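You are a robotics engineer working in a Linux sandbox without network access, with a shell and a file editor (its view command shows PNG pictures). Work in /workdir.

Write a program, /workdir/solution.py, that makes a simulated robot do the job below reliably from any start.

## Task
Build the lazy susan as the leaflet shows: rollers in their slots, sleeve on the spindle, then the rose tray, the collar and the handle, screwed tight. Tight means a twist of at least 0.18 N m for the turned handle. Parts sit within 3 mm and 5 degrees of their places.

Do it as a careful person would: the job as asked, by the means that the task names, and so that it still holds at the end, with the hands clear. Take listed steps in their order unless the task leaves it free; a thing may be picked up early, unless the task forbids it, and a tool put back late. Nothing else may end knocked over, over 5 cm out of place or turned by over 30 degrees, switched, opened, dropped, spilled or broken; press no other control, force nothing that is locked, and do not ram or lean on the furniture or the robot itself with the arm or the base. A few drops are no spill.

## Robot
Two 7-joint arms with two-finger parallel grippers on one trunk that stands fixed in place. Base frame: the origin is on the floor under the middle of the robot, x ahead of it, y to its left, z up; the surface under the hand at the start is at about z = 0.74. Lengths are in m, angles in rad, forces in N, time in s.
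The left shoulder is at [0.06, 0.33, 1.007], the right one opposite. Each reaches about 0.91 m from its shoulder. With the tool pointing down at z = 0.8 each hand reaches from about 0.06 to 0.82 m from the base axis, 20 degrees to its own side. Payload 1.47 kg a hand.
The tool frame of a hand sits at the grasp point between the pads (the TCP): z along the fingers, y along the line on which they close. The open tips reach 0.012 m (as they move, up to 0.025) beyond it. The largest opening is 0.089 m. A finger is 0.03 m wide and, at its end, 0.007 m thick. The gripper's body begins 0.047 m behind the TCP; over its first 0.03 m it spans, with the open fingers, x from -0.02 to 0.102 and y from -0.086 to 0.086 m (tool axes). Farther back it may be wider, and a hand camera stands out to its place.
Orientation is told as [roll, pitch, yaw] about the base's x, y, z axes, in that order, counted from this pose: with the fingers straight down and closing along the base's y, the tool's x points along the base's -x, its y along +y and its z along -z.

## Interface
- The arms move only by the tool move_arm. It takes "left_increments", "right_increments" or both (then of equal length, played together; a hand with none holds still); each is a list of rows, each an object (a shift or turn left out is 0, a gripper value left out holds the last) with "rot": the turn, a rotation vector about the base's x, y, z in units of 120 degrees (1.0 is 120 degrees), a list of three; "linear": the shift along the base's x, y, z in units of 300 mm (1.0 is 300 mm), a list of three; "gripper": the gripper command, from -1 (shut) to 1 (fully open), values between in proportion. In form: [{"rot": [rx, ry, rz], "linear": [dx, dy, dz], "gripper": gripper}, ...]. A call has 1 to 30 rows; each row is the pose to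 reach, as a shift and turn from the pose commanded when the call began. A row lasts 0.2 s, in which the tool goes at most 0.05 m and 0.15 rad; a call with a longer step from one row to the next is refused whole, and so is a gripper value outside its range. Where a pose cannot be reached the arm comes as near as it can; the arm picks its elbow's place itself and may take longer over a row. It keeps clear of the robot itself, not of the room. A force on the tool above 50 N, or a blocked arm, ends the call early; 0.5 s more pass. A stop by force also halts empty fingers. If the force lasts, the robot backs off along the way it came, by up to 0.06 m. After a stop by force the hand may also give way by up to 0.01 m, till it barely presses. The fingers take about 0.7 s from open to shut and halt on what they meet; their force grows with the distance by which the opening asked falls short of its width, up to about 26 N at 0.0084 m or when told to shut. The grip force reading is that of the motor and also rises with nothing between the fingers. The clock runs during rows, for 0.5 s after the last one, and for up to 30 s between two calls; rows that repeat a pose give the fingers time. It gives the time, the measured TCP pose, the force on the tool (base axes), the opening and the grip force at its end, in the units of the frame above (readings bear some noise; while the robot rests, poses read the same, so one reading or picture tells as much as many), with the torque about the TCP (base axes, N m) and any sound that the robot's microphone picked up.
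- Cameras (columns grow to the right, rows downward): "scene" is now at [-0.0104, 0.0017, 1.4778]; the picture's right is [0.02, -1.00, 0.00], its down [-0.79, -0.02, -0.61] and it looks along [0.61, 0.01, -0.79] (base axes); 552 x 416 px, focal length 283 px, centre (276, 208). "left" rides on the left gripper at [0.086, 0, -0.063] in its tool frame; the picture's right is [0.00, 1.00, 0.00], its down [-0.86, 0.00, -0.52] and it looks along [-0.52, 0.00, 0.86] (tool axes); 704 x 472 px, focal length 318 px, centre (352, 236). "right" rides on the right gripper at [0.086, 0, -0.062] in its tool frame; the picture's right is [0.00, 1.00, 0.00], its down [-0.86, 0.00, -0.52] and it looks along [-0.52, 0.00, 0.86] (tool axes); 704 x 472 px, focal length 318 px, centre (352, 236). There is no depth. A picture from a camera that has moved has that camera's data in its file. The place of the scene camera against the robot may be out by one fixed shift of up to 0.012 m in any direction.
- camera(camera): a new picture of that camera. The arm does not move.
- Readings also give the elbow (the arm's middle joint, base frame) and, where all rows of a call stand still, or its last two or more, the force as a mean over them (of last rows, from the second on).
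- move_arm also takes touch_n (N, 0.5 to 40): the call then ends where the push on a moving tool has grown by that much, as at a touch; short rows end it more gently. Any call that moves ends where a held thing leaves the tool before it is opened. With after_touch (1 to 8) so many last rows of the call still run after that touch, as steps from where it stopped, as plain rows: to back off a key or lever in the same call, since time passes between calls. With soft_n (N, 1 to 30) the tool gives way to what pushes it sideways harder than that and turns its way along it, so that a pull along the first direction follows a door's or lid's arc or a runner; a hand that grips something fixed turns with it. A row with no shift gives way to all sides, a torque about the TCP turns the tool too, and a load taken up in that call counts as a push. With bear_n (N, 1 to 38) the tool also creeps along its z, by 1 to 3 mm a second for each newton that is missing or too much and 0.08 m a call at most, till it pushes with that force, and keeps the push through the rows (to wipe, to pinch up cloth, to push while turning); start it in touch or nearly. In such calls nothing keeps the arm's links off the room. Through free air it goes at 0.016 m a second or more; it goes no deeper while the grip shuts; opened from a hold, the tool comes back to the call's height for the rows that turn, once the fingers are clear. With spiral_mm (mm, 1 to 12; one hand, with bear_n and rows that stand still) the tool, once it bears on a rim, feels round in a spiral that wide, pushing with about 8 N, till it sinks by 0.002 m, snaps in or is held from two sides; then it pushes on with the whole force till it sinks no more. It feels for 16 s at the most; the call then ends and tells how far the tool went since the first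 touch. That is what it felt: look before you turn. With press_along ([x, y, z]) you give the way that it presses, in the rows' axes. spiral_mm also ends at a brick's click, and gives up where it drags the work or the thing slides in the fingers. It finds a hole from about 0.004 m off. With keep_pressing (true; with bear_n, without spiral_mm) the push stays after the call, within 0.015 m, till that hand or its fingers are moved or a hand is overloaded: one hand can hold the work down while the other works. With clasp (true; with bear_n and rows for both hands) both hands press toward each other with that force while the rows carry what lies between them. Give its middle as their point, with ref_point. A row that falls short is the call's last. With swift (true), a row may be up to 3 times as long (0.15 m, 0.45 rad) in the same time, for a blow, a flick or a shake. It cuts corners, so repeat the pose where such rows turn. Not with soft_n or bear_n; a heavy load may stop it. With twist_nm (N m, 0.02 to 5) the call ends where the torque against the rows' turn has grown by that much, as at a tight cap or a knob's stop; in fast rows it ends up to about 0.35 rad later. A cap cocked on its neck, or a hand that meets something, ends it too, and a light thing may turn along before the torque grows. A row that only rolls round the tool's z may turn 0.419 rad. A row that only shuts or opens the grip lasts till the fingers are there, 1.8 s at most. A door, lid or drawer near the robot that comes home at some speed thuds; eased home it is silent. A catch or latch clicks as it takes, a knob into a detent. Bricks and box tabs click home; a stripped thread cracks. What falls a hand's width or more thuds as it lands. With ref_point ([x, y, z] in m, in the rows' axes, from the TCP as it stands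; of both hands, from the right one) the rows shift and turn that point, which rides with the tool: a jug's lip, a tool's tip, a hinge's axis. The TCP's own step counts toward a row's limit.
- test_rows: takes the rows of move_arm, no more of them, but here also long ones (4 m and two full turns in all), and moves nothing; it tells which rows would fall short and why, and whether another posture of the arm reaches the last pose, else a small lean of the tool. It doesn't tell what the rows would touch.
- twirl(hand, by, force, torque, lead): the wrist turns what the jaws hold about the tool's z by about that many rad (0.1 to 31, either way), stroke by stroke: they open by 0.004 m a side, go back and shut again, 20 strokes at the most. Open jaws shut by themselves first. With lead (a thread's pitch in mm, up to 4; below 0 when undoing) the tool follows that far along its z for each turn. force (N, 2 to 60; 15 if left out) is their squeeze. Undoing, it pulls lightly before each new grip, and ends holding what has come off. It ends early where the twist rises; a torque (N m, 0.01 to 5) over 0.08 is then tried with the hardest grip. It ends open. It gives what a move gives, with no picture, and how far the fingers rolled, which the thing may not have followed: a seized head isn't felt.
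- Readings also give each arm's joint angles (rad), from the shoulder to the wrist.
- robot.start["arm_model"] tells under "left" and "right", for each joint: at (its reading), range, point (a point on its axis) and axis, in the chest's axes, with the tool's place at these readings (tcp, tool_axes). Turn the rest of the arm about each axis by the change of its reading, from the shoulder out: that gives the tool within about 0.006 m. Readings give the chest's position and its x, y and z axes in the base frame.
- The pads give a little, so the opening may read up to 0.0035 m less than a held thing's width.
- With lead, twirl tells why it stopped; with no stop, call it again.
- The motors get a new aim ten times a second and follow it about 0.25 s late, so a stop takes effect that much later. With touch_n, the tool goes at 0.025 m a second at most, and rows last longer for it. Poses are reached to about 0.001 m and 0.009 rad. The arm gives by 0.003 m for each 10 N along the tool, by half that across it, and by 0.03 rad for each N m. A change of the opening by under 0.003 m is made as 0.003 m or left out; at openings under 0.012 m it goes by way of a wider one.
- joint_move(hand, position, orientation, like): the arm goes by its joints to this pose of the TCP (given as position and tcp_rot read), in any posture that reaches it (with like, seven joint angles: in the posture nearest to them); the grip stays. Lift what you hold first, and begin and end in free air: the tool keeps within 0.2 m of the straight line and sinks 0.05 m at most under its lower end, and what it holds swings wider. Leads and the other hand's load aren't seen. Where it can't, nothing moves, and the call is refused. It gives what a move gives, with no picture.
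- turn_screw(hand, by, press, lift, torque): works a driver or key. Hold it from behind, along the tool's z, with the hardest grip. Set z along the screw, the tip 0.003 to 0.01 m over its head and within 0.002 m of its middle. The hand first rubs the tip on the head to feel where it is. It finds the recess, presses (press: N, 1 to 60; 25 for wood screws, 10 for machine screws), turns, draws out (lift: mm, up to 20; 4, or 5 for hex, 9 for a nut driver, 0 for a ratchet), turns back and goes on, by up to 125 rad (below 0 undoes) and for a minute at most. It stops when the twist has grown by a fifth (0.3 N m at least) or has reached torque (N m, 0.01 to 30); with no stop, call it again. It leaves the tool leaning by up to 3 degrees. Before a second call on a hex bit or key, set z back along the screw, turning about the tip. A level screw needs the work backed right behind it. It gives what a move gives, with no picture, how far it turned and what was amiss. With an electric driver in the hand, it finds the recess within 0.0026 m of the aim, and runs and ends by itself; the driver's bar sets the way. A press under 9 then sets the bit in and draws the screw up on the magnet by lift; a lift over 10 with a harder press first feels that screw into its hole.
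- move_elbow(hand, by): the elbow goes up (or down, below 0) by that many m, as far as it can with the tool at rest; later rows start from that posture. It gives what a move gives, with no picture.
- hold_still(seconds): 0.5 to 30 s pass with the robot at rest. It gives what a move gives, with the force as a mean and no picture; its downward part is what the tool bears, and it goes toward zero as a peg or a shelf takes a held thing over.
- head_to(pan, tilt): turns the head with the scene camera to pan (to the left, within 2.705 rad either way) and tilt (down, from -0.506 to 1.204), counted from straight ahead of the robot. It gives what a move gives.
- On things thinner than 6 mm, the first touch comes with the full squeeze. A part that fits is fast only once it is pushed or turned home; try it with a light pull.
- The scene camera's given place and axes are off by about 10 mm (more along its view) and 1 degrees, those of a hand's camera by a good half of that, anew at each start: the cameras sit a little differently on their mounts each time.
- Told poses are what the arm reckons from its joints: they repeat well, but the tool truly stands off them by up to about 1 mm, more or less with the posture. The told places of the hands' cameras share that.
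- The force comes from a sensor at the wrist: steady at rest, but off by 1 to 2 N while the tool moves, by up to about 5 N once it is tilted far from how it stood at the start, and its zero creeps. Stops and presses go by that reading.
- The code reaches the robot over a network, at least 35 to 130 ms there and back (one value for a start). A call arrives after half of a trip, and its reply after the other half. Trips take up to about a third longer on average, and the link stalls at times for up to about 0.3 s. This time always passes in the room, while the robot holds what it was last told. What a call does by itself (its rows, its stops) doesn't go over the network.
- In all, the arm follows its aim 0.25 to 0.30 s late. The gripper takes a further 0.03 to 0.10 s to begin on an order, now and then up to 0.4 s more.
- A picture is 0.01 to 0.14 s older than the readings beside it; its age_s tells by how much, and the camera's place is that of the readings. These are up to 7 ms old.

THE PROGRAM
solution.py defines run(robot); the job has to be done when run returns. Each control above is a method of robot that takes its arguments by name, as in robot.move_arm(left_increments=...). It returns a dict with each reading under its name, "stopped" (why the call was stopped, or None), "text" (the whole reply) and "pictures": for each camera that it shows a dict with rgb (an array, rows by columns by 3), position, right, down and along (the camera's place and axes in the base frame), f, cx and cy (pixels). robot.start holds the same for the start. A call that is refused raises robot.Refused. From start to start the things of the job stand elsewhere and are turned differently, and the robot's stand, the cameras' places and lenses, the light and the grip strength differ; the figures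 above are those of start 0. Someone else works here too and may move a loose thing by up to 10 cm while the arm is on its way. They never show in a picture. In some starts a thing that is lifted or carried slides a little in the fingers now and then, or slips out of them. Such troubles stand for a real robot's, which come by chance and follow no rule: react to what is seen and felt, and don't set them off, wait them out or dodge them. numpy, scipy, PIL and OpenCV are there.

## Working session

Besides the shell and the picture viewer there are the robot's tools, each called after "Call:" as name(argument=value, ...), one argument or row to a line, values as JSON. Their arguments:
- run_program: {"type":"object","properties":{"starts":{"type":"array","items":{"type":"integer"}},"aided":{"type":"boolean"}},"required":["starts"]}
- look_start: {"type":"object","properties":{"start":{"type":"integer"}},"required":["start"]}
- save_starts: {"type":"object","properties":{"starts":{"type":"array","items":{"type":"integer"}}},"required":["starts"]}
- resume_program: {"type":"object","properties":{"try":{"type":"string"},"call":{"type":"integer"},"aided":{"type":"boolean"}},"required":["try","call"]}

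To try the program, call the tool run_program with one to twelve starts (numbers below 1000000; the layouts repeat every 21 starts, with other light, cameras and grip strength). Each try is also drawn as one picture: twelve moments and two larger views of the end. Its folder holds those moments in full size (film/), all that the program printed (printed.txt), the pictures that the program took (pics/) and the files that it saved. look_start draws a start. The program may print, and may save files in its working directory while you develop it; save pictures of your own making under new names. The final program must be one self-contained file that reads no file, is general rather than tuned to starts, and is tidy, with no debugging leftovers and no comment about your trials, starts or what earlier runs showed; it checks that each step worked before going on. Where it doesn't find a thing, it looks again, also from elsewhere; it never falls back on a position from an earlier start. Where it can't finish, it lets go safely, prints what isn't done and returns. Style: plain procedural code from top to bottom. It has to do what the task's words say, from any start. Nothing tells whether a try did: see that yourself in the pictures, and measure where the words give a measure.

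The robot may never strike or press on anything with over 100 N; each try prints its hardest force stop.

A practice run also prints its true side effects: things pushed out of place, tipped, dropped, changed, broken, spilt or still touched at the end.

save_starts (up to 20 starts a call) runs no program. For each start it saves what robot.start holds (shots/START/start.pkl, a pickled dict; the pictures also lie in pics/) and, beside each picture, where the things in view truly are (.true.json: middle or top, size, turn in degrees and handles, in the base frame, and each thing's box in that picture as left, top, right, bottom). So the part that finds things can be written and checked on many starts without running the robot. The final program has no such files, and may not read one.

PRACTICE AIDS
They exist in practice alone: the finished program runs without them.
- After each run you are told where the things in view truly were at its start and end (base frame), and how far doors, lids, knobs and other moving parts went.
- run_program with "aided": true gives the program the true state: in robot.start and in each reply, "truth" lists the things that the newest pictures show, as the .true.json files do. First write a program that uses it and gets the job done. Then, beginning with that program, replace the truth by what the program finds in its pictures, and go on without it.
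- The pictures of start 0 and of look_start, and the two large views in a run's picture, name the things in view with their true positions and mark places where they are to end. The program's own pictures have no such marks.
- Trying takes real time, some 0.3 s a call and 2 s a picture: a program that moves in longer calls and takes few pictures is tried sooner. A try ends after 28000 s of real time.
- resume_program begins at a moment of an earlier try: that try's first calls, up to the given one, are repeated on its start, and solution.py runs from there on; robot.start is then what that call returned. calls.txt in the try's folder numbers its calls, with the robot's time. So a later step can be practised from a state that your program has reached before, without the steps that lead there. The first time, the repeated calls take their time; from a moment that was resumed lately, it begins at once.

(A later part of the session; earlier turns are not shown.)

```bash
cd /workdir && cat src/p4_plan.py
```

```text
# ---------------------------------------------------------------- planning

def holds_of(name):
    """The ways to hold a part, the best first: how it then lies in the tool's axes and how wide it is there."""
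    width, height, depths, most_lean = GRIPS[name]
    holds = []
    for depth, aside, lean in itertools.product(depths, (0, -0.01, 0.01), np.radians(range(-most_lean, most_lean + 1, 15))):
        axis = np.array([math.sin(lean), 0, -math.cos(lean)])
        cost = (1.5 if name == 'collar' else 0.6) * abs(lean) + 30 * abs(aside) + 0.5 * (1 - depth / depths[0]) + 2 * (name == 'roller')
        holds.append(dict(make_part(name, [aside, 0, tip_reach(width) - depth] - height * axis, axis), width=width, cost=cost))
    if name == 'roller':
        # By the wheel's faces, with the tips short of the axle.
        holds += [dict(make_part(name, [aside, 0, tip_reach(0.014) + short], [0, 1, 0]), width=0.014,
                       cost=100 * (short - 0.005) + 30 * abs(aside)) for short in (0.005, 0.007) for aside in (0, -0.008, 0.008)]
    return sorted(holds, key=lambda hold: hold['cost'])


def clearance_maps(parts):
    heights = height_map(parts)
    return widened(heights, 0.002), widened(heights, 0.008)


def pose_costs(hand, places, tools, openings, maps, rise):
    """How poor each pose of the tool is: leaning, close to things, far to go, or awkward there and that much higher."""
    tilts = np.arccos(np.clip(-tools[:, 2, 2], -1, 1))
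    costs = np.where(tilts < 1.2, tilts ** 2, np.inf)
    open_to = np.isfinite(costs)
    points = places[open_to, None] + np.vstack([gripper_points(opening) for opening in openings]) @ tools[open_to].transpose(0, 2, 1)
    near, wide = (np.maximum(0, 0.001 + (height_at(heights, points) - points[..., 2]).max(1)) for heights in maps)
    free = (near < 0.004) & (points[..., 1].max(1) < state['plates']['board']['middle'][1] + TABLE_SIDE - 0.025)
    costs[open_to] += np.where(free, 400 * near + np.minimum(100 * wide, 0.5), np.inf)
    open_to = np.isfinite(costs)
    if open_to.any():
        (low, low_cost), (high, high_cost) = (postures(hand, places[open_to] + UP * up, tools[open_to]) for up in (0, rise))
        way = abs(high - reading(hand, 'joint angles')).max(1)
        costs[open_to] += np.where(abs(high - low).max(1) < 0.8, np.maximum(low_cost, high_cost) + 0.05 * way, np.inf)
    return costs


def best_pose(hand, hold, goals, maps, chance=0.0):
    """The cost, the tool's pose and the goal that are best for having a held part at one of the goals.

    Chance stirs the costs, so that a second attempt goes another way.
    """
    spins = Rotation.from_rotvec(np.arange(72)[:, None] * UP * math.pi / 36).as_matrix() @ axis_frame(hold['axis']).T
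    signs = (1, -1) if hold['name'] in REVERSIBLE else (1,)
    tools = np.vstack([axis_frame(sign * goal['axis']) @ spins for goal in goals for sign in signs])
    goals = [goal for goal in goals for _ in range(len(signs) * len(spins))]
    places = np.array([goal['middle'] for goal in goals]) - tools @ hold['middle']
    costs = pose_costs(hand, places, tools, (hold['width'], hold['width'] + FINGER_ROOM), maps, min(HOVER, goals[0].get('hover', HOVER) + 0.03))
    costs += [goal.get('cost', 0) for goal in goals] + 2 * tools[:, 2, 1] ** 2
    costs += chance * (state['dice'].random() + np.cos(state['dice'].uniform(0, 2 * math.pi) + np.arange(len(costs)) * math.pi / 36) + 1)
    best = np.argmin(costs)
    return costs[best], (places[best], tools[best]), goals[best]


def slot_goals(others):
    """A roller in or a little over each free slot: the knuckles and the pads' corners may keep it from going right in."""
    slots = [slot for slot in seats_of('roller') if all(misfit(slot, other)[0] > 0.02 for other in others)]
    return [dict(slot, middle=slot['middle'] + UP * drop, axis=turn_by(lean * np.cross(slot['axis'], UP)) @ slot['axis'],
                 kind='slot', drop=drop, hover=0.035, cost=40 * drop + 4 * abs(lean))
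            for slot in slots for drop, lean in [(0.001, 0), (0.003, 0), (0.005, 0), (0.008, 0), (0.012, 0),
                                                 (0.005, 0.07), (0.005, -0.07), (0.008, 0.14), (0.008, -0.14)]]


def seat_goals(hold, others):
    """Where a held part belongs. The handle can go there only from a hold that lets the wrist turn it."""
    name = hold['name']
    if name == 'roller':
        return slot_goals(others)
    in_line = np.linalg.norm(hold['middle'][:2]) < 0.003 and hold['axis'][2] < -0.995
    return [dict(seats_of(name)[0], kind='spindle', hover=ENTRIES[name] + 0.02)] if name != 'handle' or in_line else []


def table_goals(name, others):
    """A part set down on a free place before the board, to be taken anew from there: upright, or else lying."""
    heights = widened(height_map(others), math.hypot(radius_of(name), half_length(name)) + 0.01)
    places = [state['plates']['board']['middle'] + [ahead, aside, 0] for ahead in (-0.22, -0.285) for aside in (-0.1, -0.2, 0, 0.1)]
    places = [place for place in places if height_at(heights, place) < TOPS['table'] + 0.001
              and apart(place, state['plates']['base']['middle']) > 0.18 + radius_of(name)]
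    return [dict(resting_part(name, np.append(place[:2], TOPS['table'] + drop), math.radians(tilt), math.pi),
                 kind='table', drop=drop, hover=0.03, cost=4 + 3 * bool(tilt) + 150 * drop)
            for place in places[:2] for tilt in RESTS[name] for drop in (0, 0.005)]


def plan_move(part, others, to_seat, chance):
    """The hand, the hold and the tool's pose for taking a part, so that it can go to its seat or else to the table."""
    maps, best = clearance_maps(others), (np.inf, None)
    aside = table_goals(part['name'], others)
    for seating in (True, False) if to_seat else (False,):
        for hold, hand in itertools.product(holds_of(part['name']), HANDS):
            goals = seat_goals(hold, others) if seating else aside
            if goals and hold['cost'] + min(goal.get('cost', 0) for goal in goals) < best[0] - 0.1:
                cost, pose, _ = best_pose(hand, hold, [dict(part, cost=hold['cost'])], maps, chance)
                cost += best_pose(hand, hold, goals, maps)[0] if cost < best[0] else 0
                best = min(best, (cost, (hand, hold, pose)), key=lambda choice: choice[0])
    return best[1]


def destination(hand, hold, to_seat):
    """The tool's pose and the goal for a part that is in the hand: its seat if that can be done, else the table."""
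    parts = state['parts']
    maps = clearance_maps(parts)
    for goals in (seat_goals(hold, parts) if to_seat else [], table_goals(hold['name'], parts)):
        cost, pose, goal = best_pose(hand, hold, goals, maps) if goals else (np.inf, None, None)
        if np.isfinite(cost):
            return pose, goal
    return None, None


def plan_views(place, attempt):
    """A hand and two poses from which its camera sees a place slantwise, from sides a quarter turn apart."""
    slant, bearings, rolls = 0.66, np.arange(24) * math.pi / 12, np.radians([0, 30, -30, 60, -60, 90, -90])
    sight = np.array([-math.sin(slant), 0, math.cos(slant)])
    tools = np.array([tool_axes(bearing) @ turn_by(sight * roll) for bearing in bearings for roll in rolls])
    places = np.append(place[:2], max(place[2], TOPS['base'])) - tools @ (CAMERA_PLACE + 0.24 * sight)
    maps = [widened(height_map(state['parts']), 0.02) + 0.01] * 2
    costs = np.array([pose_costs(hand, places, tools, [FULL_OPENING], maps, 0.02) for hand in HANDS]).reshape(2, 24, -1)
    singles = np.minimum(costs.min(2), 50) + 0.6 * bool(attempt) * np.cos(bearings + 2.4 * attempt)
    singles += [[0.1 * (apart(tool_pose(hand)[0], PARKS[hand]) < 0.02)] for hand in HANDS]
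    side, first = np.unravel_index(np.argmin(singles + np.roll(singles, -6, 1)), singles.shape)
    picks = [k * len(rolls) + np.argmin(costs[side, k]) for k in (first, (first + 6) % 24) if np.isfinite(costs[side, k]).any()]
    picks.sort(key=lambda k: costs[side].ravel()[k])
    return HANDS[side], [(places[k], tools[k]) for k in picks]
```

```bash
cd /workdir && cat src/p5_job.py
```

```text
# ---------------------------------------------------------------- looking round

def all_but(part):
    return [other for other in state['parts'] if other is not part]


def move_base(base):
    """Takes a new measure of the base on; the parts that sit on it go with it."""
    old = state['plates'].get('base', base)
    turn = (base['angle'] - old['angle'] + math.pi / 3) % (2 * math.pi / 3) - math.pi / 3
    state['plates']['base'] = dict(base, angle=old['angle'] + turn)
    for part in state['parts']:
        if apart(part['middle'], old['middle']) < 0.08 and part['middle'][2] > TOPS['base'] - 0.01:
            part.update(out_of_tool(into_tool(part, plate_pose(old)), plate_pose(state['plates']['base'])))


def on_spindle(part, slack):
    """Whether a part stands upright at a height where only the spindle can carry it, and within slack of it."""
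    rise = part['middle'] - seats_of(part['name'])[0]['middle']
    return np.linalg.norm(rise[:2]) < slack and -0.004 < rise[2] < ENTRIES[part['name']] + 0.002 and part['axis'][2] > 0.99


def measure_base(shots, held=()):
    """Measures the base anew: by its rim and slots, or by the spindle once the tray covers those."""
    base, cover = state['plates']['base'], [*state['parts'], *held]
    if not any(on_spindle(tray, 0.02) for tray in known('tray')):
        fit = fit_plate(base, shots, [spindle(), *cover], (8, 5, 3, 2, 2))
        fit = fit if fit['quality'] > 0.8 else find_plate('base', shots, cover)
        if fit:
            move_base(fit)
    elif not held:
        for tray in find_parts('tray', shots, []):
            if on_spindle(tray, 0.15):
                guess = make_part('spindle', np.append(tray['middle'][:2], spindle()['middle'][2]))
                fit = fit_part(guess, shots, cover, doubt=(0.002, 0.002, *LEVEL[2:]), reaches=(5, 3, 2))
                move_base(dict(base, middle=np.append((fit if fit['quality'] > 0.5 else guess)['middle'][:2], base['middle'][2])))


def shots_of_place(place, attempt=0):
    hand, poses = plan_views(place, attempt)
    shots = []
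    for pose in poses:
        if travel(hand, pose):
            set_opening(hand, FULL_OPENING)
            shots.append(take_picture(hand))
    return shots


def observe(place, names, attempt=0):
    """Looks at a place from two sides and brings what is known of the named parts, and of the base, up to date."""
    shots = shots_of_place(place, attempt)
    if shots and apart(place, state['plates']['base']['middle']) < 0.1:
        measure_base(shots)
    for name in names if shots else ():
        others = [part for part in state['parts'] if part['name'] != name]
        found = [dict(part, off_centre=apart(part['middle'], place)) for part in find_parts(name, shots, others)]
        kept = [part for part in known(name)
                if apart(part['middle'], place) > 0.08 and all(misfit(part, other)[0] > 0.02 for other in found)]
        state['parts'] = others + (found + kept)[:COUNTS[name]]


def search(names, near, attempt):
    """Looks over the table, from the given place outward, until all parts of these names are known."""
    board = state['plates']['board']['middle']
    places = [board + [ahead, aside, 0.015] for ahead in (-0.27, -0.08, 0.07) for aside in (-0.27, 0, 0.25)]
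    for place in [near, *sorted(places, key=lambda place: apart(place, near))]:
        missing = [name for name in names if len(known(name)) < COUNTS[name]]
        if missing:
            observe(place, missing, attempt)


def find_board():
    """Finds the board roughly with the scene camera, turning the head if need be. Tells if it did."""
    for pan, tilt in [(None, None), (0.0, 0.85), (0.4, 0.85), (-0.4, 0.85), (0.0, 0.6)]:
        if pan is not None:
            command('head_to', pan=pan, tilt=tilt)
        shot = take_picture('scene')
        state['grey']['scene'] = np.median(tints(shot), axis=(0, 1))
        board, board_share = find_patch(shot, 'board', TOPS['board'])
        state['plates']['board'] = make_plate('board', board)
        base, base_share = find_patch(shot, 'base', TOPS['base'])
        if min(board_share, base_share) > 0.25:
            # The tray hides the board's left end, so its middle is judged by the base that stands there.
            state['plates']['board'] = make_plate('board', [board[0], base[1]])
            return True
    return False


def calibrate(hand):
    """Learns how a hand's camera sits and what grey looks like in it, from its fingers over the bare table."""
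    board, best = state['plates']['board']['middle'], 0.0
    for aside in (0.0, -0.08, 0.08):
        place = board + [-0.2, aside - (0.15 if hand == 'right' else 0.0), 0.135]
        travel(hand, (place, tool_axes(0.0, 0.3)))
        shots = []
        for opening in (0.035, 0.06, FULL_OPENING):
            set_opening(hand, opening)
            shots.append(take_picture(hand))
        mount, quality = fit_mount(shots)
        if quality > best:
            best, state['mounts'][hand] = quality, mount
            table = np.array([[place[0] + ahead, place[1] + left, TOPS['table']]
                              for ahead in np.linspace(-0.1, 0.02, 10) for left in np.linspace(-0.15, 0.15, 20)])
            state['grey'][hand] = np.median(sample(tints(shots[-1]), project(shots[-1], table[~hidden(shots[-1], table)])), 0)
        if best > 0.65:
            return


def find_plates():
    """Finds the rack, and by it the board exactly, and the base. Tells if it did."""
    plates, tries = state['plates'], [(0, -0.1), (-0.04, 0.02), (-0.04, -0.2), (-0.15, 0), (0, 0.15)]
    for attempt, (ahead, aside) in enumerate(tries):
        shots = shots_of_place(plates['board']['middle'] + [ahead, aside, 0.02], attempt)
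        for name in ('rack', 'base'):
            plate = name not in plates and shots and find_plate(name, shots)
            if plate:
                plates[name] = plate
        if 'rack' in plates:
            angle = plates['rack']['angle']
            plates['board'] = make_plate('board', plates['rack']['middle'] - turn_by(UP * angle) @ RACK_PLACE, angle)
            if 'base' in plates:
                return True
    return False


# ---------------------------------------------------------------- handling

def way_out(pose, distance):
    """The pose that much higher, going along the fingers' faces."""
    closing = pose[1][:, 1]
    return pose[0] + distance * unit(UP - closing[2] * closing), pose[1]


def holding(hand, hold):
    return abs(reading(hand, 'opening') - hold['width']) < 0.005


def let_go(hand, hold, rise=HOVER):
    set_opening(hand, hold['width'] + FINGER_ROOM)
    pose = aimed_pose(hand)
    follow(hand, [way_out(pose, 0.025), raised(pose, rise)], stride=0.02)


def lower(hand, pose, stride):
    """Feels its way down to a pose and tells by how much it stayed above it."""
    follow(hand, [pose], stride=stride, touch_n=4)
    return tool_pose(hand)[0][2] - pose[0][2]


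def last_look(hand, part):
    """The part as the hand sees it from just above, or None if it isn't there any more."""
    shot = take_picture(hand)
    if any(alike(part, slot, 0.002, 0.05) for slot in slots_of(state['plates']['rack'])):
        return part if overlap(part, [shot], [part_mask(shot, 'roller')])[0] > 0.2 else None
    seen = fit_part(part, [shot], all_but(part), doubt=(0.003, 0.003, 0.0001, 0.005, 0.005, 0.005), reaches=(8, 5, 3, 2))
    return seen if seen['quality'] > 0.35 and alike(part, seen, 0.004, 0.1) else None


def reach_round(part, hand, hold, pose, trusted):
    """Brings the open fingers round a part. Gives the tool's pose, or None after backing off."""
    rise = 0.03 if on_spindle(part, 0.004) and part['name'] == 'handle' else HOVER
    if not travel(hand, raised(pose, rise)):
        return None
    set_opening(hand, hold['width'] + FINGER_ROOM)
    blocked = follow(hand, [way_out(pose, min(rise, 0.05))], stride=0.02, touch_n=6)
    seen = None if blocked else last_look(hand, part) or (part if trusted else None)
    if seen:
        pose = carry_over(pose, part, seen)
        follow(hand, [way_out(pose, 0.025)], stride=0.01, touch_n=4)
        if lower(hand, pose, 0.003) < 0.002:
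            return pose
    let_go(hand, hold, rise)
    return None


def pick_up(part, hand, hold, pose, trusted):
    """Takes a part and lifts it. Tells if it is in the hand."""
    pose = reach_round(part, hand, hold, pose, trusted)
    if not pose:
        return False
    set_opening(hand, 0.0)
    if not holding(hand, hold):
        let_go(hand, hold)
        return False
    state['parts'] = all_but(part)
    follow(hand, [way_out(pose, 0.025), raised(pose, HOVER)], stride=0.015)
    return holding(hand, hold)


def measure_hold(shot, hold):
    """How a part lies in the hand now: between the pads it can have slid and swung.

    A roller that is held by its faces merges with the fingers, but its slot guides it in from a little way off.
    """
    if abs(hold['axis'][1]) > 0.9:
        return hold
    tool, part = shot['pose'][1], out_of_tool(hold, shot['pose'])
    contact, round_grip = part['middle'] + GRIPS[part['name']][1] * part['axis'], part['name'] == 'handle'
    firm = fit_part(part, [shot], doubt=(0.0005, 0.0002, 0.001, 0.02, 0.003, 0.02), doubt_axes=tool, reaches=(8, 5, 3, 2))
    guesses = [(shift, np.zeros(3)) for shift in ([0.005, 0, 0], [-0.005, 0, 0], [0, 0, 0.005], [0, 0, -0.005], [0, 0, 0.01])]
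    guesses += [(np.zeros(3), [0, turn, 0]) for turn in (0, 0.15, -0.15, 0.3, -0.3)]
    guesses += [(np.zeros(3), turn * np.cross(hold['axis'], [0, 1, 0])) for turn in (0.15, -0.15) if round_grip]
    doubt, slid = (0.005, 0.002 if round_grip else 0.0002, 0.005, 0.15, 0.15 if round_grip else 0.003, 0.15), []
    for shift, turn in guesses:
        swung = turn_by(tool @ turn)
        guess = dict(part, middle=contact + swung @ (part['middle'] - contact) + tool @ shift, axis=swung @ part['axis'])
        slid.append(fit_part(guess, [shot], doubt=doubt, doubt_axes=tool, reaches=(10, 8, 5, 3, 2)))
    best = max([dict(firm, quality=firm['quality'] + 0.12), *slid], key=lambda fit: fit['quality'])
    if misfit(best, part)[1] < 0.035:
        best['axis'] = part['axis']
    return into_tool(best, shot['pose']) if best['quality'] > 0.5 else hold


def work_in(hand, pose, goal):
    """Lowers a held part into its slot or onto the spindle, feeling for the hole where it meets a rim. Tells if it went in."""
    name = goal['name']
    follow(hand, [raised(pose, ENTRIES[name] - goal.get('drop', 0) + 0.004)], stride=0.01, touch_n=4)
    enough = {'roller': 0.011 - goal.get('drop', 0), 'handle': (THREAD_START + ENTRIES[name]) / 2}.get(name, 0.002)
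    for spirals_left in (2, 1, 0):
        place, tool = aimed_pose(hand)
        short = lower(hand, (np.append(place[:2], pose[0][2]), tool), 0.002)
        if short < enough or not spirals_left:
            return short < enough
        command('move_arm', **{f'{hand}_increments': [{}] * 3}, bear_n=8, spiral_mm=3, press_along=[0, 0, -1])
        state['aims'][hand] = None


def tighten(hand, tool):
    """Turns the snug handle on in small steps, bearing down a little, until the wrist feels that it is tight."""
    follow(hand, [(tool_pose(hand)[0], tool)])
    command('hold_still', seconds=0.5)
    slack = reading(hand, 'torque')[2]
    set_opening(hand, 0.0)
    for _ in range(24):
        place, tool = aimed_pose(hand)
        follow(hand, [(place - 0.0001 * UP, turn_by(-0.02 * UP) @ tool)])
        if reading(hand, 'torque')[2] - slack > TIGHT_TWIST:
            return True
    return False


def screw(hand, height):
    """Runs the handle down its thread from that height over the seat and tightens it."""
    tool, lead = tool_pose(hand)[1], 1000 * THREAD_PITCH
    for _ in range(6):
        stopped = command('twirl', hand=hand, by=16.0, force=15, torque=SNUG_TWIST, lead=lead)
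        height -= THREAD_PITCH * state['reply']['fingers rolled'] / (2 * math.pi)
        if stopped and 'twist' in stopped and height > 0.003:
            # It binds too early, so the thread is given another start.
            command('twirl', hand=hand, by=-3.0, force=26, lead=-lead)
            height += THREAD_PITCH * 3.0 / (2 * math.pi)
        elif stopped or height < -0.004:
            state['tight'] = bool(stopped) and 'twist' in stopped and tighten(hand, tool)
            return


def put_down_here(hand, hold):
    """Lowers a held part onto whatever is under it and lets go."""
    place, tool = tool_pose(hand)
    lower(hand, (np.append(place[:2], TOPS['table']), tool), 0.004)
    let_go(hand, hold)


def carry(hand, hold, to_seat):
    """Brings a held part to its seat, or else sets it on the table. Tells where to look for it, and how often it balked."""
    name, balks = hold['name'], 0
    for rounds_left in range(6, -1, -1):
        pose, goal = destination(hand, hold, to_seat and balks < 2 and rounds_left > 1)
        hover = pose and raised(pose, goal.get('hover', HOVER))
        arrived = pose and travel(hand, hover)
        if arrived and goal['kind'] == 'slot' and holding(hand, hold):
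            follow(hand, [raised(pose, 0.035)], stride=0.02, touch_n=6)
        if not (arrived and holding(hand, hold)):
            break
        shot, base, planned = take_picture(hand), state['plates']['base'], hold
        hold = measure_hold(shot, hold)
        if goal['kind'] != 'table' and name != 'tray':
            measure_base([shot], [out_of_tool(hold, shot['pose'])])
            goal = out_of_tool(into_tool(goal, plate_pose(base)), plate_pose(state['plates']['base']))
        as_planned = alike(hold, planned, 0.003, 0.06) and apart(base['middle'], state['plates']['base']['middle']) < 0.005
        if as_planned or not rounds_left:
            pose = carry_over(pose, out_of_tool(hold, pose), goal)
            if goal['kind'] == 'table':
                follow(hand, [raised(pose, 0.012)], stride=0.02, touch_n=4)
                lower(hand, raised(pose, -0.002 * (not goal['drop'])), 0.002)
            if goal['kind'] == 'table' or work_in(hand, pose, goal):
                if name == 'handle' and goal['kind'] == 'spindle':
                    screw(hand, THREAD_START)
                let_go(hand, hold, goal.get('hover', HOVER))
                state['parts'].append(make_part(name, goal['middle'] - UP * goal.get('drop', 0), goal['axis']))
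                return goal['middle'], balks
            balks += 1
        follow(hand, [(np.append(tool_pose(hand)[0][:2], hover[0][2]), pose[1])], stride=0.01)
    if holding(hand, hold):
        put_down_here(hand, hold)
    return np.append(tool_pose(hand)[0][:2], TOPS['base']), balks


def screw_on(handle):
    """Takes hold of a handle that is on the spindle already, and screws it tight."""
    hold, maps = holds_of('handle')[0], clearance_maps(all_but(handle))
    goals = [dict(handle, axis=UP, hover=0.03)]
    cost, pose, hand = min(((*best_pose(hand, hold, goals, maps)[:2], hand) for hand in HANDS), key=lambda choice: choice[0])
    if np.isfinite(cost) and reach_round(handle, hand, hold, pose, True):
        screw(hand, (handle['middle'] - seats_of('handle')[0]['middle'])[2])
        let_go(hand, hold, 0.03)


# ---------------------------------------------------------------- the job

def is_done(name):
    return sum(map(is_seated, known(name))) == COUNTS[name] and (name != 'handle' or state['tight'])


def next_part(name):
    """The part to move next for a step: the farthest loose one, or first one that the tray would come down over."""
    middle = state['plates']['base']['middle']
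    in_the_way = [part for part in known('collar') + known('handle')
                  if name == 'tray' and apart(section_rings(part), middle).min() < radius_of('tray') + 0.015]
    loose = [part for part in known(name) if not is_seated(part) or name == 'handle']
    return next(iter(in_the_way + sorted(loose, key=lambda part: -part['middle'][0])), None)


def advance(name, attempt):
    """One go at the step of that name, and a look at what came of it."""
    part, base = next_part(name), state['plates']['base']['middle']
    place, misses = part['middle'] if part else base, 0
    if part and part['name'] == 'handle' and on_spindle(part, 0.004):
        screw_on(part)
    elif part and part.get('off_centre', 1.0) < 0.13:
        misses = sum(other['name'] == part['name'] and alike(part, other, 0.004, 0.2) for other in state['taken'])
        state['taken'].append(dict(part))
        plan = plan_move(part, all_but(part), part['name'] == name, 0.3 * misses)
        if plan and pick_up(part, *plan, misses > 0):
            place, balks = carry(*plan[:2], part['name'] == name)
            if balks > 1:
                observe(base, ['roller', 'sleeve'] if name == 'tray' else [], attempt)
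    name = part['name'] if part else name
    observe(np.append(base[:2], place[2]) if apart(place, base) < 0.07 else place, [name], misses)
    search([name], place, attempt + 1)


def build():
    for hand in HANDS:
        park(hand)
    if not find_board():
        return
    for hand in ('right', 'left'):
        calibrate(hand)
    if not find_plates():
        return
    board = state['plates']['board']['middle']
    observe(board + [-0.04, 0.26, 0.0], ['tray'])
    observe(board + [0.0, -0.25, 0.0], ['roller', 'sleeve', 'collar', 'handle'])
    attempts, fruitless = dict.fromkeys(COUNTS, 0), 0
    while fruitless < 3:
        name = next((name for name in COUNTS if not is_done(name)), None)
        if name is None or attempts[name] >= 7 + 3 * COUNTS[name]:
            return
        advance(name, attempts[name])
        attempts[name] += 1
        fruitless = fruitless + 1 if len(known(name)) < COUNTS[name] else 0


def run(robot):
    state.update(robot=robot, reply=robot.start, dice=np.random.default_rng(0), solids={}, mounts={}, grey={}, aims={},
                 plates={}, parts=[], taken=[], tight=False)
    build()
    for hand in HANDS:
        park(hand)
    undone = [name for name in COUNTS if 'base' not in state['plates'] or not is_done(name)]
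    if undone:
        print('Not done:', ', '.join(undone))
```

```bash
cd /workdir && cat dev/hooks.py dev/ed.py dev/off.py dev/t9.py lg; nproc; ls runs | tail -20
```

```text
# ======== development hooks (not part of the solution)
import pickle, time, traceback
np.set_printoptions(precision=4, suppress=True, linewidth=250)
_log = open('log.txt', 'w'); _shots = []; _n = [0]; _truth = {}; _t0 = time.time()
def say(*a): print(*a, file=_log, flush=True)
def tell(p):
    if p is None or p is False: return str(p)
    if 'angle' in p: return '%s %s %.1f q%.2f' % (p['name'], (p['middle'] * 1000).round(1), math.degrees(p['angle']), p.get('quality', 0))
    a = p['axis']
    return '%s %s az%.0f tilt%.1f q%.2f o%.2f' % (p['name'], (p['middle'] * 1000).round(1), math.degrees(math.atan2(a[1], a[0])), math.degrees(math.acos(np.clip(a[2], -1, 1))), p.get('quality', 0), p.get('overlap', 0))
def true_of(name):
    key = {'base': 'green base', 'rack': 'board'}.get(name, name)
    return ' TRUE ' + ';'.join('%s y%d t%d' % ([round(1000 * c) for c in t['centre']], t['yaw'], t['tilt']) for t in _truth.get('last') or [] if key in t['name']) if _truth.get('last') else ''
def wrap(name, after):
    inner = globals()[name]
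    def outer(*a, **k):
        r = inner(*a, **k); after(r, *a, **k); return r
    globals()[name] = outer
def before(name, first):
    inner = globals()[name]
    def outer(*a, **k):
        first(*a, **k); return inner(*a, **k)
    globals()[name] = outer
class Spy:
    def __init__(s, robot): s.r = robot; s.start = robot.start; s.Refused = robot.Refused
    def __getattr__(s, n):
        def f(**k):
            _n[0] += 1
            if _n[0] > 1100: raise RuntimeError('too many calls')
            try: r = getattr(s.r, n)(**k)
            except s.r.Refused as e: say('  REFUSED', _n[0], n, str(e)[:300]); raise
            if n == 'camera': _truth['last'] = r.get('truth')
            elif n != 'hold_still':
                h = k.get('hand') or ('left' if 'left_increments' in k else 'right')
                opts = {a: b for a, b in k.items() if a not in ('hand', 'position', 'orientation', 'like') and 'increments' not in a}
                extra = [l for l in r['text'].split('\n') if n == 'twirl' and not l.startswith(('left', 'right', 'time_s', 'chest', 'head'))]
                if n == 'twirl' and 'fingers rolled' not in r: say('KEYS', list(r))
                say('    .', _n[0], n[:5], h[0], 't%.0f' % r['time_s'], (np.array(r[h + '_position']) * 1000).round(1), 'F', r[h + '_force'], 'T', r[h + '_torque'], 'w', r[h + '_opening'], opts or '', ('STOP ' + r['stopped'][:130]) if r['stopped'] else '', extra or '')
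            return r
        return f
def _pic(shot, cam):
    _shots.append(dict(shot, rgb=cv2.imencode('.png', shot['rgb'].astype(np.uint8))[1], truth=_truth.get('last'), call=_n[0],
                       plates={k: dict(v) for k, v in state['plates'].items()}, parts=[dict(p) for p in state['parts']], grey=dict(state['grey'])))
    say('    . pic', len(_shots) - 1, cam, 'call', _n[0])
wrap('take_picture', _pic)
wrap('fit_mount', lambda r, *a: say('mount', (r[0] * 1000).round(1), 'q%.2f' % r[1]))
wrap('find_board', lambda r: say('board', tell(state['plates'].get('board')), true_of('rack')))
wrap('find_plate', lambda r, name, *a: say('find_plate', name, tell(r), true_of(name)))
wrap('measure_base', lambda r, *a: say('  base', tell(state['plates']['base']), true_of('base')))
wrap('find_parts', lambda r, name, *a: say('  found', name, 'pic', len(_shots) - 1, [tell(p) for p in r], true_of(name)))
wrap('plan_move', lambda r, part, *a: say('PLAN', 'call', _n[0], tell(part), '->', r and (r[0], tell(r[1]), 'cost%.2f' % r[1]['cost'], 'tilt%.0f' % math.degrees(math.acos(min(1, -r[2][1][2, 2]))))))
wrap('pick_up', lambda r, *a: say('  picked' if r else '  PICK FAILED'))
wrap('measure_hold', lambda r, shot, hold: say('  hold pic', len(_shots) - 1, tell(hold), '->', tell(r), 'world', tell(out_of_tool(r, shot['pose'])), true_of(hold['name'])))
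before('work_in', lambda hand, pose, goal: say('  work_in', tell(goal), 'drop', goal.get('drop'), 'tcp', (pose[0] * 1000).round(1), 'tilt%.0f' % math.degrees(math.acos(min(1, -pose[1][2, 2])))))
wrap('work_in', lambda r, *a: say('  in' if r else '  WORK_IN FAILED'))
before('search', lambda names, near, attempt: any(len(known(n)) < COUNTS[n] for n in names) and say('SEARCH', names, near))
wrap('tighten', lambda r, *a: say('  TIGHT' if r else '  NOT TIGHT', state['reply'][a[0] + '_torque']))
wrap('last_look', lambda r, *a: r is None and say('  LAST LOOK FAILED'))
_fit_part = fit_part
def fit_part(guess, shots, cover=(), **k):
    r = _fit_part(guess, shots, cover, **k)
    if k.get('reaches') in ((8, 5, 3, 2), (5, 3, 2)): say('  refit', tell(guess), '->', tell(r), true_of(guess['name']))
    return r
_run = run
def run(robot):
    try: _run(Spy(robot))
    except Exception: say(traceback.format_exc()); print(traceback.format_exc()[-600:])
    say('END real %.0fs sim %.0fs calls %d' % (time.time() - _t0, state['reply']['time_s'], _n[0]), [tell(p) for p in state['parts']])
    pickle.dump(_shots, open('shots.pkl', 'wb'))
import re
def sub(f, a, b):
    s = open(f).read(); assert s.count(a) == 1, (f, a, s.count(a)); open(f, 'w').write(s.replace(a, b))
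def func(f, name, new):
    s = open(f).read(); m = re.search(r'^def %s\(.*?(?=^\n\n(def |# ---)|\Z)' % name, s, re.S | re.M); assert m, name
    open(f, 'w').write(s[:m.start()] + new.lstrip('\n') + s[m.end():])
P0,P1,P2,P3,P4,P5=['/workdir/src/p%d_%s.py'%x for x in enumerate('head arm vision find plan job'.split())]
import pickle, json, sys, time, glob, types
from PIL import Image
for f in sorted(glob.glob('/workdir/src/p*.py')): exec(compile(open(f).read(), f, 'exec'))
np.set_printoptions(precision=4, suppress=True, linewidth=200)
state.update(solids={}, mounts={}, grey={}, plates={}, parts=[], aims={}, taken=[], dice=np.random.default_rng(0))
MOUNTS = pickle.load(open('/workdir/dev/mounts.pkl', 'rb'))
STARTS = [1, 4, 6, 8, 13, 14, 16, 19]
def shots_of(n):
    L = pickle.load(open(f'/workdir/runs/005_start{n}/log.pkl', 'rb')); out = []
    for p in L:
        axes = Rotation.from_matrix(np.c_[p['right'], p['down'], p['along']]).as_matrix()
        s = dict(camera=p['cam'], rgb=p['rgb'].astype(np.float32), f=p['f'], centre=np.array([351.5, 235.5]), pose=(p['pose'][0], axes @ CAMERA_AXES.T), opening=p['opening'], tag=p['tag'], truth=p['truth'])
        out.append(mounted(s, MOUNTS[n, p['cam']]))
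    return out
def truth(L, name):
    return [t for p in L for t in p['truth'] or [] if name in t['name']][0]
def sheet(ims, cols, out):
    ims = list(ims) + [np.zeros_like(ims[0])] * (-len(ims) % cols)
    Image.fromarray(np.vstack([np.hstack(ims[i:i + cols]) for i in range(0, len(ims), cols)])).save(out)
def overlay(part, s, px=350, cover=(), grow=1.3):
    plate = 'angle' in part
    O = plate_outline(part) if plate else part_outline(part, s['eye'])
    full = project(s, O[0]); O = visible(s, O, cover) if plate else clear_outline(s, part, cover)
    uv = project(s, O[0]); c = project(s, part['middle']); h = min(abs(full - c).max() * grow, 380); k = px / 2 / h
    im = cv2.warpAffine(s['rgb'].astype(np.uint8), np.array([[k, 0, px / 2 - k * c[0]], [0, k, px / 2 - k * c[1]]]), (px, px), flags=cv2.INTER_CUBIC)
    for u in (uv - c) * k + px / 2: cv2.circle(im, tuple(np.round(u).astype(int).tolist()), 1, (0, 255, 255), -1)
    cv2.putText(im, '%.2f' % part.get('quality', 0), (4, 16), 0, 0.55, (255, 255, 0), 1)
    return im
def tell(p):
    if p is None: return None
    if 'angle' in p: return '%s %s %.1f q%.2f' % (p['name'], (p['middle'] * 1000).round(1), math.degrees(p['angle']), p.get('quality', 0))
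    a = p['axis']
    return '%s %s az%.0f tilt%.1f q%.2f o%.2f' % (p['name'], (p['middle'] * 1000).round(1), math.degrees(math.atan2(a[1], a[0])), math.degrees(math.acos(np.clip(a[2], -1, 1))), p.get('quality', 0), p.get('overlap', 0))
def load(run):
    L = pickle.load(open(f'/workdir/runs/{run}/shots.pkl', 'rb'))
    for s in L: s['rgb'] = cv2.imdecode(s['rgb'], 1).astype(np.float32)
    return L
def enter(s):
    state.update(plates={k: dict(v) for k, v in s['plates'].items()}, parts=[dict(p) for p in s['parts']], grey=s['grey'])
def trues(s, name):
    key = {'base': 'green base'}.get(name, name)
    return [t for t in s['truth'] or [] if key in t['name']]
def crop(s, centre, half, px=350, gain=1.0, marks=()):
    c = project(s, np.array(centre, float)); h = half * s['f'] / ((np.array(centre) - s['eye']) @ s['axes'][:, 2]); k = px / 2 / h
    im = cv2.warpAffine(np.clip(255 * (s['rgb'] / 255) ** (1 / gain), 0, 255).astype(np.uint8), np.array([[k, 0, px / 2 - k * c[0]], [0, k, px / 2 - k * c[1]]]), (px, px), flags=cv2.INTER_CUBIC)
    for pts, col in marks:
        for u in (project(s, pts) - c) * k + px / 2: cv2.circle(im, tuple(np.round(u).astype(int).tolist()), 1, col, -1)
    return im
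# replays find_parts on logged pairs: t9.py NAME|all runs...   (prints only the doubtful ones unless -v)
exec(open('/workdir/dev/off.py').read())
import re
from multiprocessing import Pool
verbose='-v' in sys.argv; args=[a for a in sys.argv[1:] if a!='-v']
def one(run):
    L=load(run); seen=set(); lines=[]; n=0; t0=time.time()
    for line in open(f'/workdir/runs/{run}/log.txt'):
        m=re.match(r'  found (\w+) pic (\d+)',line)
        if not m or m[0] in seen or args[0] not in ('all',m[1]): continue
        seen.add(m[0]); k=int(m[2]); name=m[1]
        shots=[s for s in L[k-1:k+1] if s['opening']>0.08 and s['camera']==L[k]['camera']]; enter(L[k])
        if L[k+1:]: state['plates']=L[k+1]['plates']
        state['parts']=[p for p in state['parts'] if p['name']!=name or name=='tray']
        found=find_parts(name,shots,[p for p in state['parts'] if p['name']!=name]); tr=trues(L[k],name) or trues(L[k-1],name)
        out=[]; bad=False; n+=1
        def inview(t): return sum(bool(in_picture(s,project(s,np.array(t['centre']))) and not hidden(s,np.array([t['centre']]))[0] and np.linalg.norm(s['eye']-t['centre'])<0.4) for s in shots)
        for p in found:
            t=min(tr,key=lambda t:np.linalg.norm(t['centre']-p['middle'])) if tr else dict(centre=[0,0,0],tilt=0)
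            e=(p['middle']-t['centre'])*1000; tl=math.degrees(math.acos(min(1,p['axis'][2]))); dt=abs(tl-t['tilt'])
            if name in REVERSIBLE: dt=min(dt,abs(180-tl-t['tilt']))
            if np.linalg.norm(e)>3.2 or dt>6 or not p['sure']:
                bad=True
            if bad or verbose: out.append('%s t%.0f/%d s%.2f v%d%s'%(e.round(0),tl,t['tilt'],p.get('score',0),inview(t),' SURE' if p['sure'] else ''))
        for t in tr:
            if inview(t)==2 and all(np.linalg.norm(t['centre']-p['middle'])>0.01 for p in found): bad=True; out.append('MISSED %s t%d'%(t['centre'],t['tilt']))
        if bad or verbose: lines.append(' '.join([run,str(k),name,*out]))
    return lines+['%s: %d looks %.1fs each'%(run,n,(time.time()-t0)/max(n,1))]*(len(args)<4)
with Pool(2) as p:
    for lines in p.imap(one,[r.split('/')[-1] for r in args[1:]]):
        for l in lines: print(l,flush=True)
#!/bin/sh
grep -v "^    \.\|^  refit\|^  base" $1/log.txt | sed 's/ q0.00 o0.00//g' | cut -c1-${2:-300}
2
008_start11
010_start13
011_start13
012_start13
013_start13
014_start0
014_start13
014_start18
015_start1
015_start10
015_start11
015_start12
015_start2
015_start3
015_start4
015_start5
015_start6
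015_start7
015_start8
015_start9
```

```bash
cd /workdir && ./lg runs/015_start4 170 | head -150
```

```text
board board [610. 108. 746.] 0.0 q0.00  TRUE [608, 110, 754] y-89 t0
mount [ 4.8  6.2 -8.3  4.3  4.6  5.2] q0.99
mount [-6.2  0.5 -1.9 11.8 -1.5 -7.7] q0.99
find_plate rack rack [592.1 -90.5 768.3] 1.2 q0.84  TRUE [608, 110, 754] y-89 t0
find_plate base base [572.9 109.4 769.7] 1.2 q1.00  TRUE [573, 110, 794] y-89 t0
  found tray pic 10 ['tray [556.  358.2 765. ] az118 tilt0.0 q0.85 o0.00']  TRUE [556, 358, 765] y6 t0
  found roller pic 12 ['roller [527.1 -91.8 765.3] az91 tilt90.0', 'roller [592.1 -90.5 765.3] az91 tilt90.0', 'roller [657.1 -89.1 765.3] az91 tilt90.0']  TRUE [528, -91
  found sleeve pic 12 ['sleeve [725.9 -62.4 771.7] az-39 tilt0.0 q0.94 o0.00']  TRUE [726, -62, 772] y80 t0
  found collar pic 12 ['collar [ 591.3 -185.8  750. ] az-113 tilt0.0 q0.94 o0.00']  TRUE [591, -185, 750] y-104 t0
  found handle pic 12 []  TRUE [528, -289, 760] y-125 t91
PLAN call 48 roller [657.1 -89.1 765.3] az91 tilt90.0 -> ('right', 'roller [ 0.   0.  29.1] az90 tilt90.0', 'cost0.00', 'tilt0')
  picked
  hold pic 14 roller [ 0.   0.  29.1] az90 tilt90.0 -> roller [ 0.   0.  29.1] az90 tilt90.0 world roller [543.4  54.  806.8] az-119 tilt89.9  TRUE [528, -91, 765] y-179 
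  work_in roller [542.5  55.  771.1] az-119 tilt90.0 drop 0.005 tcp [551.2  50.2 798.5] tilt20
  in
  found roller pic 16 ['roller [542.4  54.7 766. ] az-119 tilt90.0', 'roller [527.1 -91.8 765.3] az91 tilt90.0', 'roller [592.1 -90.5 765.3] az91 tilt90.0']  TRUE [528, -
  found roller pic 18 ['roller [542.4  54.7 766. ] az-119 tilt90.0', 'roller [527.1 -91.8 765.3] az91 tilt90.0', 'roller [592.1 -90.5 765.3] az91 tilt90.0']  TRUE [528, -
PLAN call 86 roller [592.1 -90.5 765.3] az91 tilt90.0 -> ('right', 'roller [ 0.   0.  29.1] az90 tilt90.0', 'cost0.00', 'tilt0')
  picked
  hold pic 20 roller [ 0.   0.  29.1] az90 tilt90.0 -> roller [ 0.   0.  29.1] az90 tilt90.0 world roller [634.4 110.5 809.2] az-179 tilt90.2  TRUE [528, -91, 765] y-179 
  work_in roller [634.4 110.4 774.3] az1 tilt90.0 drop 0.008 tcp [634.6 100.5 801.7] tilt20
  in
  found roller pic 22 ['roller [634.3 110.3 766.3] az1 tilt90.0', 'roller [542.5  54.7 766.3] az-119 tilt90.0', 'roller [527.1 -91.8 765.3] az91 tilt90.0']  TRUE [528, -9
  found roller pic 24 ['roller [634.3 110.3 766.3] az1 tilt90.0', 'roller [542.5  54.7 766.3] az-119 tilt90.0', 'roller [527.1 -91.8 765.3] az91 tilt90.0']  TRUE [528, -9
PLAN call 123 roller [527.1 -91.8 765.3] az91 tilt90.0 -> ('right', 'roller [ 0.   0.  29.1] az90 tilt90.0', 'cost0.00', 'tilt0')
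  picked
  hold pic 26 roller [ 0.   0.  29.1] az90 tilt90.0 -> roller [ 0.   0.  29.1] az90 tilt90.0 world roller [540.4 162.1 809.7] az-59 tilt89.8  TRUE [541, 163, 808] y29 t90
  work_in roller [540.5 162.2 774.7] az121 tilt90.0 drop 0.008 tcp [534.  158.3 802.8] tilt15
  in
  found roller pic 28 ['roller [634.1 110.5 766.3] az1 tilt90.0', 'roller [540.  162.2 766.3] az121 tilt90.0', 'roller [542.3  54.8 766.3] az-119 tilt90.0']  TRUE [541, 1
  found sleeve pic 30 ['sleeve [724.7 -62.2 771.7] az-96 tilt0.0 q0.86 o0.00']  TRUE [726, -62, 772] y80 t0
PLAN call 158 sleeve [724.7 -62.2 771.7] az-96 tilt0.0 q0.86 o0.00 -> ('right', 'sleeve [ 3.1  0.  25.6] az180 tilt165.0', 'cost0.16', 'tilt15')
  picked
  hold pic 32 sleeve [ 3.1  0.  25.6] az180 tilt165.0 -> sleeve [ 3.2 -0.  26.7] az180 tilt165.0 q0.96 o0.00 world sleeve [571.8 111.3 885.3] az132 tilt0.2 q0.96 o0.00  T
  work_in sleeve [572.4 108.9 794.9] az0 tilt0.0 drop None tcp [573.3 105.2 821.6] tilt15
  in
  found sleeve pic 34 ['sleeve [571.5 108.8 794.5] az99 tilt0.0 q0.91 o0.00']  TRUE [572, 109, 796] y106 t0
PLAN call 187 tray [556.  358.2 765. ] az118 tilt0.0 q0.85 o0.00 -> ('left', 'tray [ 0.   0.  18.6] az0 tilt180.0', 'cost0.00', 'tilt0')
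  picked
  hold pic 36 tray [ 0.   0.  18.6] az0 tilt180.0 -> tray [-0.1 -0.  17.7] az53 tilt180.0 q0.83 o0.00 world tray [572.6 109.1 880.8] az73 tilt0.2 q0.83 o0.00  TRUE [572, 
  work_in tray [572.  108.6 800. ] az0 tilt0.0 drop None tcp [572.1 108.5 817.7] tilt0
  in
  found tray pic 38 []  TRUE [574, 108, 801] y5 t0
  found tray pic 38 []  TRUE [574, 108, 801] y5 t0
SEARCH ['tray'] [0.572  0.1086 0.8   ]
find_plate base None  TRUE [573, 109, 794] y-90 t0
  found tray pic 40 ['tray [573.6 107.3 801. ] az76 tilt0.1 q0.86 o0.80']  TRUE [574, 108, 801] y5 t0
PLAN call 225 collar [ 591.3 -185.8  750. ] az-113 tilt0.0 q0.94 o0.00 -> ('right', 'collar [ 0.   0.  20.9] az0 tilt180.0', 'cost0.00', 'tilt0')
  picked
  hold pic 42 collar [ 0.   0.  20.9] az0 tilt180.0 -> collar [-0.1 -0.  21.3] az27 tilt180.0 q0.82 o0.00 world collar [572.3 108.3 864. ] az17 tilt0.2 q0.82 o0.00  TRUE 
  work_in collar [572.  108.6 824.5] az0 tilt0.0 drop None tcp [571.9 108.7 845.9] tilt0
  in
  found tray pic 44 ['tray [573.1 107.4 800.1] az125 tilt0.3 q0.81 o0.78']  TRUE [574, 108, 801] y5 t0
  found collar pic 44 ['collar [573.2 108.5 824.9] az-9 tilt0.0 q0.67 o0.00']  TRUE [573, 109, 826] y-47 t0
  found tray pic 46 ['tray [573.1 107.4 800.4] az117 tilt0.3 q0.76 o0.71']  TRUE [574, 108, 801] y5 t0
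  found handle pic 46 ['handle [ 538.9 -273.9  765.7] az87 tilt76.4 q0.59 o0.36']  TRUE [528, -290, 760] y-104 t91
  found handle pic 48 ['handle [ 526.1 -290.4  755.7] az-120 tilt71.7 q0.57 o0.65']  TRUE [528, -290, 760] y-104 t91
PLAN call 267 handle [ 526.1 -290.4  755.7] az-120 tilt71.7 q0.57 o0.65 -> ('right', 'handle [ 6.5  0.  28.1] az180 tilt150.0', 'cost0.56', 'tilt42')
  picked
  hold pic 50 handle [ 6.5  0.  28.1] az180 tilt150.0 -> handle [10.3  1.  24.3] az-174 tilt130.3 q0.90 o0.00 world handle [387.8  14.7 872.3] az-93 tilt20.1 q0.90 o0.00 
  hold pic 51 handle [10.3  1.  24.3] az-174 tilt130.3 q0.90 o0.00 -> handle [10.3  1.  24.4] az-174 tilt130.3 q1.07 o0.00 world handle [388.1 -90.5 871.2] az33 tilt0.3 q
  found handle pic 53 ['handle [387.9 -91.1 771. ] az106 tilt0.0 q0.95 o0.00']  TRUE [388, -91, 771] y109 t0
PLAN call 301 handle [387.9 -91.1 771. ] az106 tilt0.0 q0.95 o0.00 -> ('left', 'handle [ 0.   0.  23.9] az0 tilt180.0', 'cost0.00', 'tilt0')
  PICK FAILED
  found handle pic 56 ['handle [387.2 -82.9 771. ] az146 tilt0.0 q0.86 o0.00']  TRUE [387, -83, 771] y114 t0
PLAN call 321 handle [387.2 -82.9 771. ] az146 tilt0.0 q0.86 o0.00 -> ('left', 'handle [ 0.   0.  23.9] az0 tilt180.0', 'cost0.00', 'tilt0')
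  picked
  hold pic 58 handle [ 0.   0.  23.9] az0 tilt180.0 -> handle [ 0.5 -0.9 22.4] az93 tilt175.8 q0.91 o0.00 world handle [573.6 108.9 892.6] az-126 tilt4.2 q0.91 o0.00  TRU
  hold pic 59 handle [ 0.5 -0.9 22.4] az93 tilt175.8 q0.91 o0.00 -> handle [ 0.5 -0.9 22.4] az93 tilt175.8 q1.04 o0.00 world handle [573.2 108.3 891.1] az140 tilt0.2 q1.0
  work_in handle [572.9 108.4 859.5] az0 tilt0.0 drop None tcp [572.8 109.2 882. ] tilt4
  in
  TIGHT [0.0, 0.03, 0.3]
  found tray pic 61 ['tray [574.8 106.4 800.6] az47 tilt0.2 q0.83 o0.77']  TRUE [575, 107, 801] y5 t0
  found handle pic 61 ['handle [573.7 107.3 861.4] az-10 tilt0.0 q0.73 o0.00']  TRUE [574, 107, 861] y156 t0
END real 1037s sim 765s calls 373 ['roller [636.8 107.7 766. ] az1 tilt90.0', 'roller [542.6 159.3 766. ] az121 tilt90.0', 'roller [545.  52. 766.] az-119 tilt90.0', 'sle
```

```bash
cd /workdir && export OMP_NUM_THREADS=1 && (timeout 560 python3 dev/t9.py tray runs/015_start{1,2,3,4,5,6,7,8,9,10,11,12} runs/014* > /tmp/t9_tray.txt 2>&1; cat /tmp/t9_tray.txt); head -30 runs/015_start4/log.txt | cut -c1-250; head -12 runs/015_start9/log.txt | cut -c1-250
```

```text
014_start18 59 tray [-1.  0. -3.] t1/0 s1.43 v2 SURE
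    . 1 joint l t2 [ 447.3  247.5 1009.7] F [0.0, 0.0, -0.1] T [0.0, -0.01, 0.0] w 0.0888  STOP stopped (left hand): the arm was blocked; the commanded pose is now the measured one 
    . 2 joint r t5 [ 239.7 -380.2 1050. ] F [0.2, 0.2, 0.1] T [-0.02, 0.03, 0.0] w 0.0888   
    . pic 0 scene call 4
board board [610. 108. 746.] 0.0 q0.00  TRUE [608, 110, 754] y-89 t0
    . 5 joint l t8 [ 441.9  247.4 1011.8] F [0.0, -0.2, 0.1] T [0.04, 0.01, -0.01] w 0.0888  STOP stopped (left hand): the arm was blocked (forearm on something outside); the commanded pose is now the measured one 
    . 6 joint r t11 [410.2 -41.9 906.4] F [0.7, -0.2, -0.7] T [0.05, 0.05, 0.01] w 0.0888   
    . 7 move_ r t12 [409.8 -41.9 881.2] F [0.7, -0.4, -0.5] T [0.06, 0.08, 0.03] w 0.0888   
    . 8 move_ r t13 [409.7 -42.  880.9] F [0.6, -0.4, -0.5] T [0.06, 0.07, 0.02] w 0.0349   
    . pic 1 right call 10
    . 11 move_ r t15 [409.7 -42.  880.9] F [0.7, -0.5, -0.5] T [0.06, 0.07, 0.03] w 0.0601   
    . pic 2 right call 13
    . 14 move_ r t18 [409.7 -42.  880.9] F [0.7, -0.4, -0.4] T [0.07, 0.08, 0.03] w 0.0888   
    . pic 3 right call 16
mount [ 4.8  6.2 -8.3  4.3  4.6  5.2] q0.99
    . 17 move_ r t20 [409.7 -42.1 907.3] F [0.4, -0.2, -0.6] T [0.04, 0.01, 0.01] w 0.0888   
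    . 18 joint r t22 [ 239.8 -380.4 1050.4] F [0.3, 0.1, 0.3] T [-0.01, 0.04, 0.0] w 0.0888   
    . 19 joint l t27 [409.8 108.2 906.5] F [0.1, -0.2, -0.1] T [0.05, 0.0, 0.0] w 0.0888   
    . 20 move_ l t27 [410.3 108.1 880.7] F [0.1, -0.2, -0.2] T [0.06, 0.0, 0.0] w 0.0888   
    . 21 move_ l t29 [410.3 108.  881.1] F [0.2, -0.2, 0.1] T [0.05, 0.02, 0.0] w 0.0349   
    . pic 4 left call 23
    . 24 move_ l t31 [410.3 108.  881.1] F [0.1, -0.3, 0.2] T [0.06, 0.01, 0.01] w 0.0601   
    . pic 5 left call 26
    . 27 move_ l t33 [410.3 108.  881.1] F [0.2, -0.3, 0.0] T [0.06, 0.02, 0.0] w 0.0888   
    . pic 6 left call 29
mount [-6.2  0.5 -1.9 11.8 -1.5 -7.7] q0.99
    . 30 move_ l t36 [409.6 108.2 906.8] F [0.0, -0.3, 0.0] T [0.07, -0.01, 0.0] w 0.0888   
    . 31 joint l t38 [594.3  66.6 896.9] F [0.2, -0.3, 0.2] T [0.05, 0.03, 0.0] w 0.0888   
    . pic 7 left call 33
    . 34 joint l t42 [668.4  23.6 896.7] F [0.0, -0.4, -0.2] T [0.05, 0.0, 0.0] w 0.0888   
    . pic 8 left call 36
    . 1 joint l t1 [ 527.4  315.2 1025.6] F [0.2, 0.6, 0.3] T [-0.08, 0.03, -0.01] w 0.0888  STOP stopped (left hand): the arm was blocked (forearm on something outside); the commanded pose is now the measured one 
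    . 2 joint r t5 [ 240.4 -380.5 1050. ] F [0.3, 0.2, -0.2] T [-0.03, 0.05, 0.0] w 0.0888   
    . pic 0 scene call 4
board board [620. 152. 746.] 0.0 q0.00  TRUE [609, 149, 754] y-90 t0
    . 5 joint l t7 [ 523.9  315.3 1027.2] F [0.5, 0.0, -0.1] T [0.0, 0.07, 0.0] w 0.0888  STOP stopped (left hand): the arm was blocked (forearm on something outside); the commanded pose is now the measured one 
    . 6 joint r t10 [420.3   1.9 906.8] F [-0.3, 0.3, -0.6] T [-0.04, -0.06, 0.01] w 0.0888   
    . 7 move_ r t10 [419.9   1.6 881.6] F [-0.2, 0.4, -0.4] T [-0.05, -0.04, 0.0] w 0.0888   
    . 8 move_ r t12 [420.1   2.1 880.8] F [-0.3, 0.3, -0.3] T [-0.05, -0.06, 0.01] w 0.0348   
    . pic 1 right call 10
    . 11 move_ r t14 [420.1   1.6 880.9] F [-0.3, 0.2, -0.5] T [-0.03, -0.07, 0.01] w 0.06   
    . pic 2 right call 13
    . 14 move_ r t16 [419.7   2.1 881. ] F [-0.2, 0.4, -0.5] T [-0.05, -0.05, 0.01] w 0.0888   
```

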